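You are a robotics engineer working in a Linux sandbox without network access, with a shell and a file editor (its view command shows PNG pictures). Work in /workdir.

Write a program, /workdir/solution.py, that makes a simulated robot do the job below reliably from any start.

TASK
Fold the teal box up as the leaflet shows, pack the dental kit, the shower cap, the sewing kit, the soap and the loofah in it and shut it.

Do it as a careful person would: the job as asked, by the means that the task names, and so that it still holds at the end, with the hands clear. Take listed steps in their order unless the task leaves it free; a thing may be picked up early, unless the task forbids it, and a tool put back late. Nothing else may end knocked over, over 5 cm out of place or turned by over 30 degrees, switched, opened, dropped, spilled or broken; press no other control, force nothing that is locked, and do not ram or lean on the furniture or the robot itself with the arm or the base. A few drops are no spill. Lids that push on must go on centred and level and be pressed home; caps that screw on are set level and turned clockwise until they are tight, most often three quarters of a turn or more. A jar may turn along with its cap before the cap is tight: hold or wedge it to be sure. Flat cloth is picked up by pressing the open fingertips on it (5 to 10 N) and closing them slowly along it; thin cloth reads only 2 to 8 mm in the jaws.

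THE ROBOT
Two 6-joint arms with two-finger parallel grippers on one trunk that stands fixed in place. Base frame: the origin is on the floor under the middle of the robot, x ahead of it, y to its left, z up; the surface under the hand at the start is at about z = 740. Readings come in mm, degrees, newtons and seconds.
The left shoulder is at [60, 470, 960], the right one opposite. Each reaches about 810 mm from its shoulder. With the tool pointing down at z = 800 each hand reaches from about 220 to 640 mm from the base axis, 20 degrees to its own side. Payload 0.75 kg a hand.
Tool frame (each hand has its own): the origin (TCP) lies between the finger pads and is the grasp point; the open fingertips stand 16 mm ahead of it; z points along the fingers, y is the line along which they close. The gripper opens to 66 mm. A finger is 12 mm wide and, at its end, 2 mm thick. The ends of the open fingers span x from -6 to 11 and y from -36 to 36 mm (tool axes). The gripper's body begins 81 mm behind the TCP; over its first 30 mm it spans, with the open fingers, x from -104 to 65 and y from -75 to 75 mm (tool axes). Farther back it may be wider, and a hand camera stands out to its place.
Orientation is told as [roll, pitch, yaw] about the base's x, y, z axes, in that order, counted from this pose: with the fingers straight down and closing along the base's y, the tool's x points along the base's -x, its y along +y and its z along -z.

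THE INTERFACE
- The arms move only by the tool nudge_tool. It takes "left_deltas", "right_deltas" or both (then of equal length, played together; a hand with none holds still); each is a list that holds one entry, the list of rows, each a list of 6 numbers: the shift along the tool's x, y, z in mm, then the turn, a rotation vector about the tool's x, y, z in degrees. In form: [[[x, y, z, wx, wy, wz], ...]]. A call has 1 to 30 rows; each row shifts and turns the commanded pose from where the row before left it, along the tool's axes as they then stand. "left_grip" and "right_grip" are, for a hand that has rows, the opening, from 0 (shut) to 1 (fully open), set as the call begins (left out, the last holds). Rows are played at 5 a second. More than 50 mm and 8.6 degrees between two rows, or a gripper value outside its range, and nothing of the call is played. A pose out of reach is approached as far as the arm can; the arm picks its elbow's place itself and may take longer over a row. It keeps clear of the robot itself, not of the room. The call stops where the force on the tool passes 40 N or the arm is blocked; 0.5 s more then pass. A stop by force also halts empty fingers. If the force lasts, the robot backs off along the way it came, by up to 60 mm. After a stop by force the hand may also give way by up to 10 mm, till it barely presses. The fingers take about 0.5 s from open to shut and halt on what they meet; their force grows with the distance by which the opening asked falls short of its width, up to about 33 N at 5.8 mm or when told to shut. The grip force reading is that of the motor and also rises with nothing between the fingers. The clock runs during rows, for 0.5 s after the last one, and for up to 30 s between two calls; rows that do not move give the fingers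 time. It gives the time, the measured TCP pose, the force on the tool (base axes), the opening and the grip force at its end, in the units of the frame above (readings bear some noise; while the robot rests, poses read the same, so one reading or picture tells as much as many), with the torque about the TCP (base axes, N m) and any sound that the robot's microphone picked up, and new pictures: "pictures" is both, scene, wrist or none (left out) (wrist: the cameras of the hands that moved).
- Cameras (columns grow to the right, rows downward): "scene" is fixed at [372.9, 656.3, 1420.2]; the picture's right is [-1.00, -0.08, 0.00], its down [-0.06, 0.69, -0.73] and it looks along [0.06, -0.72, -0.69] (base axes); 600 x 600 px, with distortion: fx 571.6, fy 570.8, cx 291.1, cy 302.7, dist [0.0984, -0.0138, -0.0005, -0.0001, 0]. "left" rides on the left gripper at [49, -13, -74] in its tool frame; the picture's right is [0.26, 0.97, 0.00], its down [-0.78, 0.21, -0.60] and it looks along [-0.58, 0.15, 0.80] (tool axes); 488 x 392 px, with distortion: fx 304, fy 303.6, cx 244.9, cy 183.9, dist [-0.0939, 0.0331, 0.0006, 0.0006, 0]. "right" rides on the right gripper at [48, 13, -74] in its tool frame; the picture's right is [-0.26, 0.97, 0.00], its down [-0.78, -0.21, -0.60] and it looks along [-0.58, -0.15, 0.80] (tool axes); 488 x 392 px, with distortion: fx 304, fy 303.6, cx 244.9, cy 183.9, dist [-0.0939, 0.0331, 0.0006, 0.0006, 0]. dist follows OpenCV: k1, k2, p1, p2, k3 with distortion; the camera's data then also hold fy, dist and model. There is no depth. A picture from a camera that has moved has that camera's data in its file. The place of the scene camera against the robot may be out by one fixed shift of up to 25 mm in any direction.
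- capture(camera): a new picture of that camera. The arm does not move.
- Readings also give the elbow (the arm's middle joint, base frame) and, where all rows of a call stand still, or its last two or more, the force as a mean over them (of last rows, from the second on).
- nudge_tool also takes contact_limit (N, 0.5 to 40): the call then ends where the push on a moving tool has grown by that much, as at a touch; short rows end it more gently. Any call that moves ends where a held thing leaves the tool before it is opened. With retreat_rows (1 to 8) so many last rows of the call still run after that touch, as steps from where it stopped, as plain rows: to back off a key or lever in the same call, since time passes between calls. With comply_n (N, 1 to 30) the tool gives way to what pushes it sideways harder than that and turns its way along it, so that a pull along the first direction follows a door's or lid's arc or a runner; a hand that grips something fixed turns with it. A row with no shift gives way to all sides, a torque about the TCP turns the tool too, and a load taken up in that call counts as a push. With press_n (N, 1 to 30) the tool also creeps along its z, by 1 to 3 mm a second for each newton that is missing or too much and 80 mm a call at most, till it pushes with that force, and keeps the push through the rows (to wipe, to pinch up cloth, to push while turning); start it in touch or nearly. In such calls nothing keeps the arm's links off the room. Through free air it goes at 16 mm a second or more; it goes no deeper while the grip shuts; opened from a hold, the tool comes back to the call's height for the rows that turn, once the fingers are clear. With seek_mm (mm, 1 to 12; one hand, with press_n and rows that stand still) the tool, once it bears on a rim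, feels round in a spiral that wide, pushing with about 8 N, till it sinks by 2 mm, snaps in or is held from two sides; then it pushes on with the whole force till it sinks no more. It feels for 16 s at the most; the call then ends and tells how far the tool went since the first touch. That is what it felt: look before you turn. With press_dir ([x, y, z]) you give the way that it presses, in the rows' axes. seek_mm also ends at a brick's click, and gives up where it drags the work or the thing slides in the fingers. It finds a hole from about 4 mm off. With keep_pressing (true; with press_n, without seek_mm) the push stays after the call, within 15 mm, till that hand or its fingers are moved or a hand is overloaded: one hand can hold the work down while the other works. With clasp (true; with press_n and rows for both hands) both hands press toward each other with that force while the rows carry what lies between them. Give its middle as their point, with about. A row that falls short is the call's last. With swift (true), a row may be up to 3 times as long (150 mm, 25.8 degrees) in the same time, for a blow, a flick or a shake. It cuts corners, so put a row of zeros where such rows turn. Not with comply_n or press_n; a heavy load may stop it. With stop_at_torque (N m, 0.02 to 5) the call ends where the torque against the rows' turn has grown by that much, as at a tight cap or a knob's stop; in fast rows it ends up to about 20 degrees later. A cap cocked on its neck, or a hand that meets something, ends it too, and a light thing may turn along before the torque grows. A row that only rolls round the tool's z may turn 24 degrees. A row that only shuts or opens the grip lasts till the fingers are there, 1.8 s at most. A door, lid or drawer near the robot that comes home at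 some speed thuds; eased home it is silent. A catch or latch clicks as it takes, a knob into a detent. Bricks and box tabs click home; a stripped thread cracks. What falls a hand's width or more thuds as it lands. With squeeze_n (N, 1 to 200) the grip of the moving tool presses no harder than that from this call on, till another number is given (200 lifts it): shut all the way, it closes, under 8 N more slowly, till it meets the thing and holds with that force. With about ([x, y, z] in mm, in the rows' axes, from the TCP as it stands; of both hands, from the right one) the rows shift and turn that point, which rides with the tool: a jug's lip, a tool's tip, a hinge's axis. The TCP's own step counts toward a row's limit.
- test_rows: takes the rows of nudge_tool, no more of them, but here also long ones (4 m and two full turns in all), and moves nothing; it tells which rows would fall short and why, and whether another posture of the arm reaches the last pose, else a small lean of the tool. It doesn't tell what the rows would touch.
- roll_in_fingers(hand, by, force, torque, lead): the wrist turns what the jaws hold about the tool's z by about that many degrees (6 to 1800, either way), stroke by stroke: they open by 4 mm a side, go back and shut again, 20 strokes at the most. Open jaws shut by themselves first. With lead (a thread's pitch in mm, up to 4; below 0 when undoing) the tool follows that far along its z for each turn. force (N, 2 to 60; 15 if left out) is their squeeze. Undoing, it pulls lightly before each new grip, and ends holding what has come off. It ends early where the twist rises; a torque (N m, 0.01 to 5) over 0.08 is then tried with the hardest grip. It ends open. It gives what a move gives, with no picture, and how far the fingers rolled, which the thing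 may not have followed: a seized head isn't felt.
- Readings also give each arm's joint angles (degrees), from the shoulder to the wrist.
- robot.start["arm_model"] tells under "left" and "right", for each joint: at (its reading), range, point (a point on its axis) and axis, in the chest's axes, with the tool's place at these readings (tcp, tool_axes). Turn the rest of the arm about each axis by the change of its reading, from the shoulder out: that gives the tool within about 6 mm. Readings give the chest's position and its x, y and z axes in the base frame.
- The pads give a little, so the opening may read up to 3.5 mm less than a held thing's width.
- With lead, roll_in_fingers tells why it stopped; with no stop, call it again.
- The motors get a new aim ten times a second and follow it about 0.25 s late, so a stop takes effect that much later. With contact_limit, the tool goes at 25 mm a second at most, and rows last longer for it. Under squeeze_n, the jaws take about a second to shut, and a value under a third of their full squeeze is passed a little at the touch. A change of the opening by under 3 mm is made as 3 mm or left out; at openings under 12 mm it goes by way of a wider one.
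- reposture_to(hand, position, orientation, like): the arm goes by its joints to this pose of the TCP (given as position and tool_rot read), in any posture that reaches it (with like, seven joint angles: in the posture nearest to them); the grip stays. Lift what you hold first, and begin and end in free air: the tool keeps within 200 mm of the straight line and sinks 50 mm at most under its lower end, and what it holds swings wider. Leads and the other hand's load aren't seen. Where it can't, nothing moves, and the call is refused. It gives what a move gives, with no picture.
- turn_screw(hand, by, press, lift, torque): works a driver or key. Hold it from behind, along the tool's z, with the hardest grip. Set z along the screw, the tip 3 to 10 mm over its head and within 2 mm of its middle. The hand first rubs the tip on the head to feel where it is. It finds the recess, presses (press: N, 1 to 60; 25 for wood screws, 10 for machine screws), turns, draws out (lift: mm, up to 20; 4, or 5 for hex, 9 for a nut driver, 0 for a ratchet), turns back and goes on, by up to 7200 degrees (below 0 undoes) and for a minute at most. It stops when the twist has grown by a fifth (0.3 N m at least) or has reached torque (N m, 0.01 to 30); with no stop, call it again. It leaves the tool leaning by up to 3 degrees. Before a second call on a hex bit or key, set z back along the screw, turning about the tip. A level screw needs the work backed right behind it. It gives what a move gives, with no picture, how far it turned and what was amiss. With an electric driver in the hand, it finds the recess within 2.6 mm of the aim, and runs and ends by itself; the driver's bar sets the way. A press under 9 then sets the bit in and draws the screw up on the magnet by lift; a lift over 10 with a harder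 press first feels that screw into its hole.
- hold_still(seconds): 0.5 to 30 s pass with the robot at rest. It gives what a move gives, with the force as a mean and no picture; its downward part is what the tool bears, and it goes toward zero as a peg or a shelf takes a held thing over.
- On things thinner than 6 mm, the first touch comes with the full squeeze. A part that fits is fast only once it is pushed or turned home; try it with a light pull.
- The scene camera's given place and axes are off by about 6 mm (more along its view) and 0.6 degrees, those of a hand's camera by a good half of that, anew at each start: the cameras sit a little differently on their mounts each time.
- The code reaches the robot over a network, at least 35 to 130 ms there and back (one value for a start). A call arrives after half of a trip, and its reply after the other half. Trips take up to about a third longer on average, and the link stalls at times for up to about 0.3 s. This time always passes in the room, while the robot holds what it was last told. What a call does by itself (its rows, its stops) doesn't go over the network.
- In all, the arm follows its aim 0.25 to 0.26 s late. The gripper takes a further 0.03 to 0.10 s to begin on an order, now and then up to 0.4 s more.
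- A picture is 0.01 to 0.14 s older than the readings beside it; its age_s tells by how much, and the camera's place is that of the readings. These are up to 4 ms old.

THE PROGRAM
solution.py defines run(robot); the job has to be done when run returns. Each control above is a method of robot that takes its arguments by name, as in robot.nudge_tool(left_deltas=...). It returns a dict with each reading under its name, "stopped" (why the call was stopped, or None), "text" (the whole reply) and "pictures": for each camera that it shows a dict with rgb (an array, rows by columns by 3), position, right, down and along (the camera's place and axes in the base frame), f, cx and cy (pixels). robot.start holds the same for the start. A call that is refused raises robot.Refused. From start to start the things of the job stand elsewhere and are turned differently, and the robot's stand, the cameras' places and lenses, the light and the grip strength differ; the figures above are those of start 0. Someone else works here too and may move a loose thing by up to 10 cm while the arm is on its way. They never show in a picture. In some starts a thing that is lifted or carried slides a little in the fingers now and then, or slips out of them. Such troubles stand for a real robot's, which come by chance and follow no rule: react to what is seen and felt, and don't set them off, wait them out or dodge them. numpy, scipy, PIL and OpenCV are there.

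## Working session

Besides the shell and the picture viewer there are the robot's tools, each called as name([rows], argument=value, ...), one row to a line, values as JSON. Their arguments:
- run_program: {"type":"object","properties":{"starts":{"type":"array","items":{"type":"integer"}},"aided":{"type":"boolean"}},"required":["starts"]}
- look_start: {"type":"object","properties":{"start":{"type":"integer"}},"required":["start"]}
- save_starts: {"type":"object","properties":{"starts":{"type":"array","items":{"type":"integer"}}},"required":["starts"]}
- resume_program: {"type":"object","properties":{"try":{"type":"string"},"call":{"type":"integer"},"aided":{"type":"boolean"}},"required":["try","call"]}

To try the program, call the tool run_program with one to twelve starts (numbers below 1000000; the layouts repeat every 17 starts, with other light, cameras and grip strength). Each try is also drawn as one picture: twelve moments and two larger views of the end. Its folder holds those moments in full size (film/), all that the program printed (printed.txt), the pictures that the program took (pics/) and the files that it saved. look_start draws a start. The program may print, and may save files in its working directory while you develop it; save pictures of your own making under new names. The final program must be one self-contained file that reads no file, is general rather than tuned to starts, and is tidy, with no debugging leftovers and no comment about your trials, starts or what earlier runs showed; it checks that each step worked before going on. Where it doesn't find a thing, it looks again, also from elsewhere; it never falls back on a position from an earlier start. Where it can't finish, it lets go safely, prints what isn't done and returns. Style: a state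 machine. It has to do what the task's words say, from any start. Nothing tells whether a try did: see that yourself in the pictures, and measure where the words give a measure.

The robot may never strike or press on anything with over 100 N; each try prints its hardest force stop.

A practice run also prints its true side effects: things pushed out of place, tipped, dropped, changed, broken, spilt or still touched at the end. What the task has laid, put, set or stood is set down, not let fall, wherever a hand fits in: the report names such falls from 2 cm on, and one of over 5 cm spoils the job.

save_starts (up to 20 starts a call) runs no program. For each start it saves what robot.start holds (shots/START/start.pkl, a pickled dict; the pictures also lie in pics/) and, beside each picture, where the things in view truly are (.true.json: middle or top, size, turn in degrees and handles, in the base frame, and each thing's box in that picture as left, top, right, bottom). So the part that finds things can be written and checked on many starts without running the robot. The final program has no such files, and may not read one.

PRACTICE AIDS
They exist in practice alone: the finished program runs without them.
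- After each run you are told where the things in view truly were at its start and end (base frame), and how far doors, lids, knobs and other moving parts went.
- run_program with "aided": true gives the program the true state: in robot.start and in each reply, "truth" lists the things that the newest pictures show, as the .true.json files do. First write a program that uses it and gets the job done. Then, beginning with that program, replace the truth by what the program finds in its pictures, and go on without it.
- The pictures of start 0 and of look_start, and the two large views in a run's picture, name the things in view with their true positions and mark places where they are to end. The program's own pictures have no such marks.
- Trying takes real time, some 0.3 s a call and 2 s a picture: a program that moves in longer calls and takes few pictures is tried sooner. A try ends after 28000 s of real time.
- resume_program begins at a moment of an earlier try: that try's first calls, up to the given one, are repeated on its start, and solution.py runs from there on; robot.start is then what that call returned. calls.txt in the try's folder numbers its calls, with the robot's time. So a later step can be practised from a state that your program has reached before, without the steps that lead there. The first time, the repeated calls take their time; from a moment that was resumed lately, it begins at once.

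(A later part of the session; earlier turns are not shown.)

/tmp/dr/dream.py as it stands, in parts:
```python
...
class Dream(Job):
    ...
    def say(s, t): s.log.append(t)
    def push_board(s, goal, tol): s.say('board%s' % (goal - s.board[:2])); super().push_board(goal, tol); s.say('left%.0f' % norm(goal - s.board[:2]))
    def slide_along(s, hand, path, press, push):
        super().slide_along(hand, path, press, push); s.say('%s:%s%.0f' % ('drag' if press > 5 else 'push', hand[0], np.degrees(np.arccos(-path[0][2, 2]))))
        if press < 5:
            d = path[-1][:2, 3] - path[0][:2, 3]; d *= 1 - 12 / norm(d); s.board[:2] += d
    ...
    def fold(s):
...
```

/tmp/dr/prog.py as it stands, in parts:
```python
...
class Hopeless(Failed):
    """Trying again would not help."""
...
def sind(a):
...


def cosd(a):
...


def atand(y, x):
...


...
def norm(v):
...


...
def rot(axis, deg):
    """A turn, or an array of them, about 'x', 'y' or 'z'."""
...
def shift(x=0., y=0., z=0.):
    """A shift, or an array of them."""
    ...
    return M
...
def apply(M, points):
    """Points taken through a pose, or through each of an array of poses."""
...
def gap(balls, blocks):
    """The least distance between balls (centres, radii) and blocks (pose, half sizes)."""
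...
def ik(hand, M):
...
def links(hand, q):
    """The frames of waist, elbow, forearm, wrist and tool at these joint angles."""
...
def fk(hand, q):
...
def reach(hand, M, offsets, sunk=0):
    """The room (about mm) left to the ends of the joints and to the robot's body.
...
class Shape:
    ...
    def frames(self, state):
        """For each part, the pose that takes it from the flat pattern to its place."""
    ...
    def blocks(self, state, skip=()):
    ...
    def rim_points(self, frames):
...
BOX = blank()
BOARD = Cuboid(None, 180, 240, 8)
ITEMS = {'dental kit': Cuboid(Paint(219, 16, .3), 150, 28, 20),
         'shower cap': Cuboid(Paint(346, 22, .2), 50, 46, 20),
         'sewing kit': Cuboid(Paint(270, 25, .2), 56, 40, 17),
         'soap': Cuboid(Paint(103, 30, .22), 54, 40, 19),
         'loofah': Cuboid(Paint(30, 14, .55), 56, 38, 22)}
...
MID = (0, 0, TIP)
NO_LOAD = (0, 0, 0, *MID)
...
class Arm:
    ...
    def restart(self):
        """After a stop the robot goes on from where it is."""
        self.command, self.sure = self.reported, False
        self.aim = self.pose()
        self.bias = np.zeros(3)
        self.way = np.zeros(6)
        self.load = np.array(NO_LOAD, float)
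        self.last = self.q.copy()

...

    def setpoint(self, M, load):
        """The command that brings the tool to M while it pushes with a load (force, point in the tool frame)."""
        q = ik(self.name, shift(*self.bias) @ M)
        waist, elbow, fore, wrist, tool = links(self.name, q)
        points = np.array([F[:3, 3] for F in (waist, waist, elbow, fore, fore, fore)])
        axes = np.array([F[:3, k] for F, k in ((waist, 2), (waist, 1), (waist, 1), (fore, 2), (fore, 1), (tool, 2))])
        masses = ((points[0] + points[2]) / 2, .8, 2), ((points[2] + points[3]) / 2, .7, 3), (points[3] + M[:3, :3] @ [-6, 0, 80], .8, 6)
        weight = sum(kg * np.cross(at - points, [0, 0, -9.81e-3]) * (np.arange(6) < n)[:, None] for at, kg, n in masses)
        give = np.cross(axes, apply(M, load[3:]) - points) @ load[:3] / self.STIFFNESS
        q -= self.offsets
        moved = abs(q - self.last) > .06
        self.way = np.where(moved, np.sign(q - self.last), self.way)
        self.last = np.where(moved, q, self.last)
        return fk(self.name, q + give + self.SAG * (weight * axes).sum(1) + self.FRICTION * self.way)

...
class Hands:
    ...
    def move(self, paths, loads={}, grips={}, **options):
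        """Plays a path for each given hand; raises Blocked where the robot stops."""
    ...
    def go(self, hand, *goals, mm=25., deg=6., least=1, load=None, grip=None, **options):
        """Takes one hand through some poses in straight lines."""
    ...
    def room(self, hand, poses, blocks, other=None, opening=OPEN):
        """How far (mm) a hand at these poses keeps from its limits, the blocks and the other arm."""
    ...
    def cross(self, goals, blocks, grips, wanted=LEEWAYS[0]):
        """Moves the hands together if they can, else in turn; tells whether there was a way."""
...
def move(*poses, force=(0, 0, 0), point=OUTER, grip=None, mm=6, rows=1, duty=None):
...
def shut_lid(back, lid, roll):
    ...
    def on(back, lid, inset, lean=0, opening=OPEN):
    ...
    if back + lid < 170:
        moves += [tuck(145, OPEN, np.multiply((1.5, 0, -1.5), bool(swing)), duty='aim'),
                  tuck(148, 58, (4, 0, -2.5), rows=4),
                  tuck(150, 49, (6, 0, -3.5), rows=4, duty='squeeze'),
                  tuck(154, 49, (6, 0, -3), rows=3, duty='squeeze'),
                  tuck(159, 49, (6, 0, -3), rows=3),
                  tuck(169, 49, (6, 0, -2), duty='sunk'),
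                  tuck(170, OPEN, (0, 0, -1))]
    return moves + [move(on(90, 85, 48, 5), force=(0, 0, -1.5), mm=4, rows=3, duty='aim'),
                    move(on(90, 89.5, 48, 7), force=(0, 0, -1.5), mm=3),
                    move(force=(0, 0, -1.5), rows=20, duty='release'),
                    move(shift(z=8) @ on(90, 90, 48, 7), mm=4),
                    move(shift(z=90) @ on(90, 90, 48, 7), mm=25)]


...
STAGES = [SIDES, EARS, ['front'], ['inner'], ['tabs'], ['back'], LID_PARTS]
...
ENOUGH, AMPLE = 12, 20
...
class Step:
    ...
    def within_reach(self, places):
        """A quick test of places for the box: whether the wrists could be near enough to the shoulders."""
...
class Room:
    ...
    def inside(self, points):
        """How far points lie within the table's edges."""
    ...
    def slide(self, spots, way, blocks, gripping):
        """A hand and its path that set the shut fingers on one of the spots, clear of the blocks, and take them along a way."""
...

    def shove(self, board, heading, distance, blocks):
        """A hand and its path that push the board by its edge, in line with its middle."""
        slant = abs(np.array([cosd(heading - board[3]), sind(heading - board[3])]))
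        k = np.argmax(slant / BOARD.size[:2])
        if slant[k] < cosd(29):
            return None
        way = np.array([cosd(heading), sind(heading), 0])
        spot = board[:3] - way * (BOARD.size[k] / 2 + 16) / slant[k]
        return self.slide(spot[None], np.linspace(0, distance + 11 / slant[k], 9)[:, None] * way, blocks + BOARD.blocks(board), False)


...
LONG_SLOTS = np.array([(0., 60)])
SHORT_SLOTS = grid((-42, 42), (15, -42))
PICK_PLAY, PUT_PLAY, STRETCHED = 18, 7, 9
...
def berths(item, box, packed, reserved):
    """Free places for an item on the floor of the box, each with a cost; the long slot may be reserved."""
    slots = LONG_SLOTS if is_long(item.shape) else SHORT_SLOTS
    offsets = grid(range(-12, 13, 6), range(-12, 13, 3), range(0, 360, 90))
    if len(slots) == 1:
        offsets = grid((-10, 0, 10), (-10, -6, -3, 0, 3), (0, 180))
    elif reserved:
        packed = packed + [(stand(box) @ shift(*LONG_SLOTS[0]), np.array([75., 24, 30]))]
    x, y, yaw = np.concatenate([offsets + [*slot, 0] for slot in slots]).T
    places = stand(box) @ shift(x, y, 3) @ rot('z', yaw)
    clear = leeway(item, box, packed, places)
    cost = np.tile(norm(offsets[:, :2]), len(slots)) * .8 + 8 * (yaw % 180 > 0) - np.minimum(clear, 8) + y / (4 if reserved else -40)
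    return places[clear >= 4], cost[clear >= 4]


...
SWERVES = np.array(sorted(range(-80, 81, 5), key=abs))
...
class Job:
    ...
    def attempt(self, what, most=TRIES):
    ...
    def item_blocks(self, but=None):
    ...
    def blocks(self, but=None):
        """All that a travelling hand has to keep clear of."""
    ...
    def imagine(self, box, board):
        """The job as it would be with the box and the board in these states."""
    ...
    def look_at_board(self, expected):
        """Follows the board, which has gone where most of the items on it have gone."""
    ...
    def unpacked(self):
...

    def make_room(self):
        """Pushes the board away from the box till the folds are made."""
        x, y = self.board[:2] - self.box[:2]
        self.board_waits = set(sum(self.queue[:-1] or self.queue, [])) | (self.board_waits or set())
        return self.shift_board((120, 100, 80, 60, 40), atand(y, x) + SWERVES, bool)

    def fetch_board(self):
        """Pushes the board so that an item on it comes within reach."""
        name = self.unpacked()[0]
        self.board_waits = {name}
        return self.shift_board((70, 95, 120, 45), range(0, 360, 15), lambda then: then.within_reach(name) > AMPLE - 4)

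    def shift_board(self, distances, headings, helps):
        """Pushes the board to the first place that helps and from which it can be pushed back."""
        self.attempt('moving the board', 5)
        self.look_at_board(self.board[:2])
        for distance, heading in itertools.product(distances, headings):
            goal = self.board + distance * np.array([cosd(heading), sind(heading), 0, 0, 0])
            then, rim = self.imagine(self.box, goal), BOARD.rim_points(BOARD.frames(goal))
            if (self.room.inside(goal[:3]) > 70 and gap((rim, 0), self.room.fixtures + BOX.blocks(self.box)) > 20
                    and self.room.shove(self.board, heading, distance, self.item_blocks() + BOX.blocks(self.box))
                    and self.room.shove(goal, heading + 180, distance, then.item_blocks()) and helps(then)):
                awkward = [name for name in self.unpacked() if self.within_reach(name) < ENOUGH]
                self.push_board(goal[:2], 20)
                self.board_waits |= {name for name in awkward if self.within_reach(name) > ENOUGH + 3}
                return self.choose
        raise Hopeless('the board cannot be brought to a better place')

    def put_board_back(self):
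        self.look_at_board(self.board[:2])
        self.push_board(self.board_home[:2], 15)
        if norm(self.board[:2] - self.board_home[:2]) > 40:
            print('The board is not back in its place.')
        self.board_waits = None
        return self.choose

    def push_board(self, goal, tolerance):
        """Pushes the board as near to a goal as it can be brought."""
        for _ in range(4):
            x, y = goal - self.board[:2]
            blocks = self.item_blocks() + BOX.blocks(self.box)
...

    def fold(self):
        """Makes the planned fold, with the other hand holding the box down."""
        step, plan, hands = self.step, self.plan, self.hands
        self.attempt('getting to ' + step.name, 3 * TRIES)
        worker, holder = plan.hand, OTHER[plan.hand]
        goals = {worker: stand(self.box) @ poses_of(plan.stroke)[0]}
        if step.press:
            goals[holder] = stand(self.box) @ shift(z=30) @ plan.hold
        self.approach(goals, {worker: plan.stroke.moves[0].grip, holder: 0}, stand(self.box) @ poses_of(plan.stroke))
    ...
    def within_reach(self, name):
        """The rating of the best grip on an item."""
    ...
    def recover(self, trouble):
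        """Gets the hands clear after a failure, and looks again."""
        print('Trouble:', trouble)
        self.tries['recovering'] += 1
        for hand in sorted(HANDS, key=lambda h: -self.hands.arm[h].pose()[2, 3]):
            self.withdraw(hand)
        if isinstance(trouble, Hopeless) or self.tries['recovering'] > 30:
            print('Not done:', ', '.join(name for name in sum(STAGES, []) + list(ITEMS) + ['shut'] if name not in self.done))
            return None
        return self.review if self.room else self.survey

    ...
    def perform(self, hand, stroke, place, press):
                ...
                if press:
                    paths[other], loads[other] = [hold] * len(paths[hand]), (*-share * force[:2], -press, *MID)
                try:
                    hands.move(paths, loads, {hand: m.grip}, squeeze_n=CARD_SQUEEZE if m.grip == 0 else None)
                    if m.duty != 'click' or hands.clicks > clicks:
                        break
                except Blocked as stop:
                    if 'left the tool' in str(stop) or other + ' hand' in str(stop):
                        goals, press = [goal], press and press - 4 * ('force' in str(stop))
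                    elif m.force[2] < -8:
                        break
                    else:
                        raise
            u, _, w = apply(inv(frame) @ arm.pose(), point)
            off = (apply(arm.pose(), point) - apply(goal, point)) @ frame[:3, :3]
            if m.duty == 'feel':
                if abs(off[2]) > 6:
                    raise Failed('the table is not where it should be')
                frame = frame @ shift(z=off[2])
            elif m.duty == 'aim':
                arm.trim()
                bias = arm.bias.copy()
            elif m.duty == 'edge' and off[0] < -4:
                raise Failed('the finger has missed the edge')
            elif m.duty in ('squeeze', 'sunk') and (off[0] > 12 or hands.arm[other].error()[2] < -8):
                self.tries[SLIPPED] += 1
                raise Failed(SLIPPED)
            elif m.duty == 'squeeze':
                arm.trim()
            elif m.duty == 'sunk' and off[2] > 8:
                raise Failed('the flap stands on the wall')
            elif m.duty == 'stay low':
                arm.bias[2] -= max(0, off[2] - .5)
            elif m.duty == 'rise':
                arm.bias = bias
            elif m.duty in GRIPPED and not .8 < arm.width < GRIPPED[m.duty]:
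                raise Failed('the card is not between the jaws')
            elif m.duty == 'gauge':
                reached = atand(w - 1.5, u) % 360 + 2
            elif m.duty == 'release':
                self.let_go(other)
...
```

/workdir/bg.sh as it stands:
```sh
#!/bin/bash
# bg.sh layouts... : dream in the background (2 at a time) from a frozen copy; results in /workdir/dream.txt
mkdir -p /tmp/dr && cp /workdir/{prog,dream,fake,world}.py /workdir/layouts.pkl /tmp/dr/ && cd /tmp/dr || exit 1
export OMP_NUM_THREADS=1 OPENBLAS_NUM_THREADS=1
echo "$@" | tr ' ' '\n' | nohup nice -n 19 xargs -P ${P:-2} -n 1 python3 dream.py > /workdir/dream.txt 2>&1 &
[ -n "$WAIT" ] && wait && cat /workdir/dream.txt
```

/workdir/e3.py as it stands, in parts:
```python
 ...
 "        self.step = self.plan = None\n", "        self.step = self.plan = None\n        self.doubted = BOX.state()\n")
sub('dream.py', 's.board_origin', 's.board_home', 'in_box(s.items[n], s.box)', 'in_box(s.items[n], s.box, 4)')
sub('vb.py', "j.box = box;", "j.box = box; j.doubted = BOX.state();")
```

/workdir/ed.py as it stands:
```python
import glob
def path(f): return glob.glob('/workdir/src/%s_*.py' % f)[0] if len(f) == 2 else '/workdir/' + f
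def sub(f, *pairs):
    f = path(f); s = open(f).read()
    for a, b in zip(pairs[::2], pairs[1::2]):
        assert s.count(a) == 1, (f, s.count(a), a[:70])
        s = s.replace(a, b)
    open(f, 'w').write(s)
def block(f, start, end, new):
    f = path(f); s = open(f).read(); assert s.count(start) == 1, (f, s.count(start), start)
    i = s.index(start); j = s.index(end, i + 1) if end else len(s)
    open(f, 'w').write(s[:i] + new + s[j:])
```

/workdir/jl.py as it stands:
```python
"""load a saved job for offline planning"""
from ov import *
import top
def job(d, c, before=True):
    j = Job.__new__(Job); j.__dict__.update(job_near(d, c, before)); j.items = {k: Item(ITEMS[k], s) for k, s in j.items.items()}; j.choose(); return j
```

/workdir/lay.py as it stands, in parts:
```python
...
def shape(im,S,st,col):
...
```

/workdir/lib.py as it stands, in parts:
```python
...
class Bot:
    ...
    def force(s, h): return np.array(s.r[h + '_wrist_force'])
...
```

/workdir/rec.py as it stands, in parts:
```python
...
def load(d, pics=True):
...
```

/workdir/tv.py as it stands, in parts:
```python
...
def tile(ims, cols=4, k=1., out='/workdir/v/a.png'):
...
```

```bash
cd /workdir && cat > e4.py <<'EOF'
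from ed import *
sub('p4', '''        """After a stop the robot goes on from where it is."""
        self.command, self.sure = self.reported, False
''', '''        """After a stop the robot goes on from where it is, and makes up for most of its sag."""
        self.command, self.sure = fk(self.name, self.q + .62 * self.give(self.q, np.array(NO_LOAD))), False
''')
block('p4', '    def setpoint(', '        moved = abs', '''    def give(self, q, load):
        """How far the joints yield to the arm's weight and to a load (force, point in the tool frame) that it pushes with."""
        waist, elbow, fore, wrist, tool = links(self.name, q)
        points = np.array([F[:3, 3] for F in (waist, waist, elbow, fore, fore, fore)])
        axes = np.array([F[:3, k] for F, k in ((waist, 2), (waist, 1), (waist, 1), (fore, 2), (fore, 1), (tool, 2))])
        masses = ((points[0] + points[2]) / 2, .8, 2), ((points[2] + points[3]) / 2, .7, 3), (points[3] + tool[:3, :3] @ [-6, 0, 80], .8, 6)
        weight = sum(kg * np.cross(at - points, [0, 0, -9.81e-3]) * (np.arange(6) < n)[:, None] for at, kg, n in masses)
        return np.cross(axes, apply(tool, load[3:]) - points) @ load[:3] / self.STIFFNESS + self.SAG * (weight * axes).sum(1)

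    def setpoint(self, M, load):
        """The command that brings the tool to M while it pushes with a load."""
        q = ik(self.name, shift(*self.bias) @ M)
        give = self.give(q, load)
        q -= self.offsets
''')
sub('p5', '''    return moves + [move(on(90, 85, 48, 5), force=(0, 0, -1.5), mm=4, rows=3, duty='aim'),
                    move(on(90, 89.5, 48, 7), force=(0, 0, -1.5), mm=3),
                    move(force=(0, 0, -1.5), rows=20, duty='release'),
                    move(shift(z=8) @ on(90, 90, 48, 7), mm=4),
                    move(shift(z=90) @ on(90, 90, 48, 7), mm=25)]
''', '''    return moves + [move(on(86, 89, 51, 5), force=(1, 0, -1.5), mm=4, rows=3, duty='stay low'),
                    move(on(86, 93.5, 52, 7), force=(1, 0, -1.5), mm=3),
                    move(force=(0, 0, -1.5), rows=10, duty='release'),
                    move(force=(0, 0, -1.5), rows=10),
                    move(shift(z=8) @ on(86, 94, 52, 7), mm=4),
                    move(shift(z=90) @ on(86, 94, 52, 7), mm=25)]
''')
sub('p7', '(15, -42))', '(16, -39))', '''    cost = np.tile(norm(offsets[:, :2]), len(slots)) * .8 + 8 * (yaw % 180 > 0) - np.minimum(clear, 8) + y / (4 if reserved else -40)
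''', '''    turned = yaw % 180 > 0
    near_flap = np.maximum(np.where(turned, *item.shape.size[:2]) / 2 - y - 60, 0)
    cost = .8 * np.tile(norm(offsets[:, :2]), len(slots)) + 8 * turned + near_flap - np.minimum(clear, 8) + y / (4 if reserved else -40)
''')
block('p6', '    def shove(', None, '''    def shove(self, board, heading, distance, turn, blocks):
        """A hand and its path that push the board by its edge: in line with its middle, or so far aside that it turns as wanted."""
        way, aside = apply(rot('z', heading), [(1, 0, 0), (0, -1, 0)])
        normals = apply(rot('z', board[3]), [(1, 0, 0), (0, 1, 0), (-1, 0, 0), (0, -1, 0)])
        k = np.argmax(normals @ way / np.tile(BOARD.size[:2], 2))
        slant = normals[k] @ way
        if slant < cosd(29):
            return None
        for off in (np.clip(100 * np.radians(turn) / np.expm1(distance / 170), -25, 25), 0):
            spot = board[:3] + off * aside - way * (BOARD.size[k % 2] / 2 + 16 + off * aside @ normals[k]) / slant
            push = self.slide(spot[None], np.linspace(0, distance + 11 / slant, 9)[:, None] * way, blocks + BOARD.blocks(board), False)
            if push:
                return push
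''')
block('p8', '    def make_room(self):', '    def fold(self):', '''    def make_room(self):
        """Pushes the board away from the box till the folds are made."""
        x, y = self.board[:2] - self.box[:2]
        self.board_waits = set(sum(self.queue[:-1] or self.queue, [])) | (self.board_waits or set())
        if not self.shift_board((120, 100, 80, 60, 40), atand(y, x) + SWERVES):
            raise Hopeless('no place for the fold ' + self.queue[0][0])
        return self.choose

    def fetch_board(self):
        """Pushes the board so that an item on it comes within reach."""
        name = self.unpacked()[0]
        self.board_waits = {name}
        if not self.shift_board((70, 95, 120, 45), range(0, 360, 15), lambda then: then.within_reach(name) > AMPLE - 4):
            raise Hopeless('the ' + name + ' is out of reach')
        return self.choose

    def put_board_back(self):
        """Pushes the board home: straight, by way of another place, or once the box is shut."""
        self.attempt('putting the board back')
        self.look_at_board(self.board[:2])
        if self.push_board(self.board_home, 15) < 35:
            self.board_waits = None
        elif not self.shift_board((40, 70, 100), range(0, 360, 15)):
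            self.board_waits = {'shut'}
        return self.choose

    def shift_board(self, distances, headings, helps=bool):
        """Pushes the board to the first place that helps and from which it can be pushed home; tells whether there was one."""
        def moved(distance, heading, turn=0):
            return self.imagine(self.box, self.board + [distance * cosd(heading), distance * sind(heading), 0, turn, 0])

        self.attempt('moving the board')
        self.look_at_board(self.board[:2])
        for doubt, distance, heading in itertools.product((1, .3), distances, headings):
            then = moved(distance, heading)
            if (self.room.inside(then.board[:3]) > 70 and self.push_toward(then.board, BOX.blocks(self.box), 20, [0]) and helps(then)
                    and all(moved(distance + 15 * doubt, heading, turn * doubt).push_toward(self.board_home, [], 0, SWERVES[:7]) for turn in (-10, 10))):
                awkward = [name for name in self.unpacked() if self.within_reach(name) < ENOUGH]
                self.push_board(then.board, 20)
                self.board_waits |= {name for name in awkward if self.within_reach(name) > ENOUGH + 3}
                return True
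        return False

    def push_toward(self, goal, blocks, clearance, swerves):
        """The straightest push that takes the board toward a state and keeps it clear of the blocks, if there is any."""
        x, y = goal[:2] - self.board[:2]
        rim = BOARD.rim_points(BOARD.frames(self.board))
        for swerve in swerves:
            heading, distance = atand(y, x) + swerve, np.hypot(x, y) * cosd(swerve)
            if gap((rim + [distance * cosd(heading), distance * sind(heading), 0], 0), self.room.fixtures + blocks) > clearance:
                push = self.room.shove(self.board, heading, distance, goal[3] - self.board[3], self.item_blocks() + blocks)
                if push:
                    return push

    def push_board(self, goal, tolerance):
        """Pushes the board as near to a state as it can be brought; gives the distance that is left."""
        for _ in range(4):
            push = norm(goal[:2] - self.board[:2]) > tolerance and self.push_toward(goal, BOX.blocks(self.box), -1, SWERVES[:19])
            if not push:
                break
            self.slide_along(*push, 3, 3)
            self.look_at_board(goal[:2])
        return norm(goal[:2] - self.board[:2])

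''')
sub('p8', '''                        goals, press = [goal], press and press - 4 * ('force' in str(stop))
                    elif m.force[2] < -8:
                        break
                    else:
                        raise
''', '''                        goals, press = [goal], press and press - 4 * ('force' in str(stop))
                    elif m.force[2] < -8:
                        goals = []
                    else:
                        raise
                    if press:
                        hands.go(other, hold, least=2, load=(0, 0, -press, *MID))
                    if not goals:
                        break
''', "arm.bias[2] -= max(0, off[2] - .5)", "arm.bias[2] -= np.clip(off[2] - .5, 0, 5)",
"""            print('Not done:', ', '.join(name for name in sum(STAGES, []) + list(ITEMS) + ['shut'] if name not in self.done))
""", """            left = [name for name in sum(STAGES, []) + list(ITEMS) + ['shut'] if name not in self.done]
            print('Not done:', ', '.join(left + ['putting the board back'] * (self.board_waits is not None)))
""")
sub('dream.py', "s.say('board%s' % (goal - s.board[:2])); super().push_board(goal, tol); s.say('left%.0f' % norm(goal - s.board[:2]))", "s.say('board%s' % (goal[:2] - s.board[:2])); r = super().push_board(goal, tol); s.say('left%.0f' % r); return r")
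EOF
python3 e4.py && ./build.sh && cat > t11.py <<'EOF'
from jl import *
for d,c,st in (('080_start29',74,'make_room'),('080_start29',498,'back'),('080_start31',60,'make_room'),('080_start19',55,'make_room')):
    j=job(d,c,True); j.look_at_board=lambda e:None; j.push_board=lambda g,t:(print('goal',g-j.board),99)[1]; j.board_waits=set(); t=time.time()
    print(d, j.make_room() if st=='make_room' else j.shift_board((40, 70, 100), range(0, 360, 15)), time.time()-t)
EOF
python3 t11.py; grep -c . prog.py
```

```text
goal [  49.9 -109.1    0.     0.     0. ]
080_start29 <bound method Job.choose of <prog.Job object at 0x7f5fbdedbe00>> 1.5634894371032715
080_start29 False 2.8739800453186035
goal [  11.1 -119.5    0.     0.     0. ]
080_start31 <bound method Job.choose of <prog.Job object at 0x7f5fbd8cadd0>> 1.707780122756958
goal [ 69.7 -71.7   0.    0.    0. ]
080_start19 <bound method Job.choose of <prog.Job object at 0x7f5fc959c670>> 1.6535060405731201
1890
```

```bash
cd /workdir && cat > t11.py <<'EOF'
from jl import *
j=job('080_start29',74,True)
def moved(distance, heading, turn=0): return j.imagine(j.box, j.board + [distance * cosd(heading), distance * sind(heading), 0, turn, 0])
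print(j.box[:4], j.board)
for dist in (120,100,80,60):
    print(dist, ' '.join('%d:%s%s'%(h,'o' if j.push_toward(moved(dist,h).board,BOX.blocks(j.box),20,[0]) else '-',''.join('r' if moved(dist+e,h,t).push_toward(j.board_home,[],0,SWERVES[:7]) else '.' for e,t in ((0,0),(15,-10),(15,10),(30,0)))) for h in range(-100,-39,5)))
EOF
python3 t11.py
```

```text
[315.2 247.6 740.   82.9] [578.   60.6 740.  -46.7   0. ]
120 -100:-rrrr -95:-rrrr -90:-rrrr -85:-rrrr -80:-rrrr -75:orrrr -70:orrrr -65:orrrr -60:o..r. -55:o.... -50:o.... -45:-.... -40:-....
100 -100:-rrrr -95:-rrrr -90:-rrrr -85:-rrrr -80:-rrrr -75:orrrr -70:orrrr -65:orrrr -60:o..r. -55:o..r. -50:o.... -45:-.... -40:-....
80 -100:-rrrr -95:-rrrr -90:-rrrr -85:-rrrr -80:-rrrr -75:orrrr -70:orrrr -65:orrrr -60:or.r. -55:o..r. -50:o..r. -45:-.... -40:-....
60 -100:-rrrr -95:-rrrr -90:-rrrr -85:-rrrr -80:-rrrr -75:orrrr -70:orrrr -65:orrrr -60:orrrr -55:o..r. -50:o..r. -45:-..r. -40:-....
```

```bash
cd /workdir && ./bg.sh 29 26 27 28 30 31 19 23 22 33 25 17 18 24 32; sleep 200; cat dream.txt
```

```text
26 r:L13 ->[312 274 55  0] board[ 85 -84] push:r30 left0 l> ->[392 162 79  0] l:R28 rfe:L20 lfe:L16 lbe:L12 l> ->[328 114 31  0] rbe:L28 f:R23 i:R28 t:L28 l> ->[360 82 25  0] b:R28 l> ->[568 -30 49 36] rw:L28 lw:R28 f:L28 l> =>[312 146  7] board[-85 84] push:r42 left10 de:l38~ de:l0 se:r36 lo:r12 sh:l24 so:l12 l> ->[392 194 25  0] s:L16 | DONE sim 815 calls 444 pics 194 cpu 120 low 9
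29 drag:l0 ->[312 242 80  0] r:L23 ->[312 242 80  0] board[ 51 -109] push:l30 left0 l> ->[376 178 164  0] l:L25 rfe:L28 lfe:L28 rbe:L15 LOW6 LOW6 lbe:L28 f:L28 i:L28 t:L28 l> ->[376 258 164  0] b:L28 f:R25 l> ->[312 274 206 36] rw:R28 lw:L25 l> =>[312 258 182] board[-51 108] push:r42 left0 de:l24 so:l48 sh:l48 lo:l24~ lo:l0 se:l12~ se:l0 l> ->[344 178 308  0] s:L16 | DONE sim 870 calls 461 pics 199 cpu 132 low 6
```

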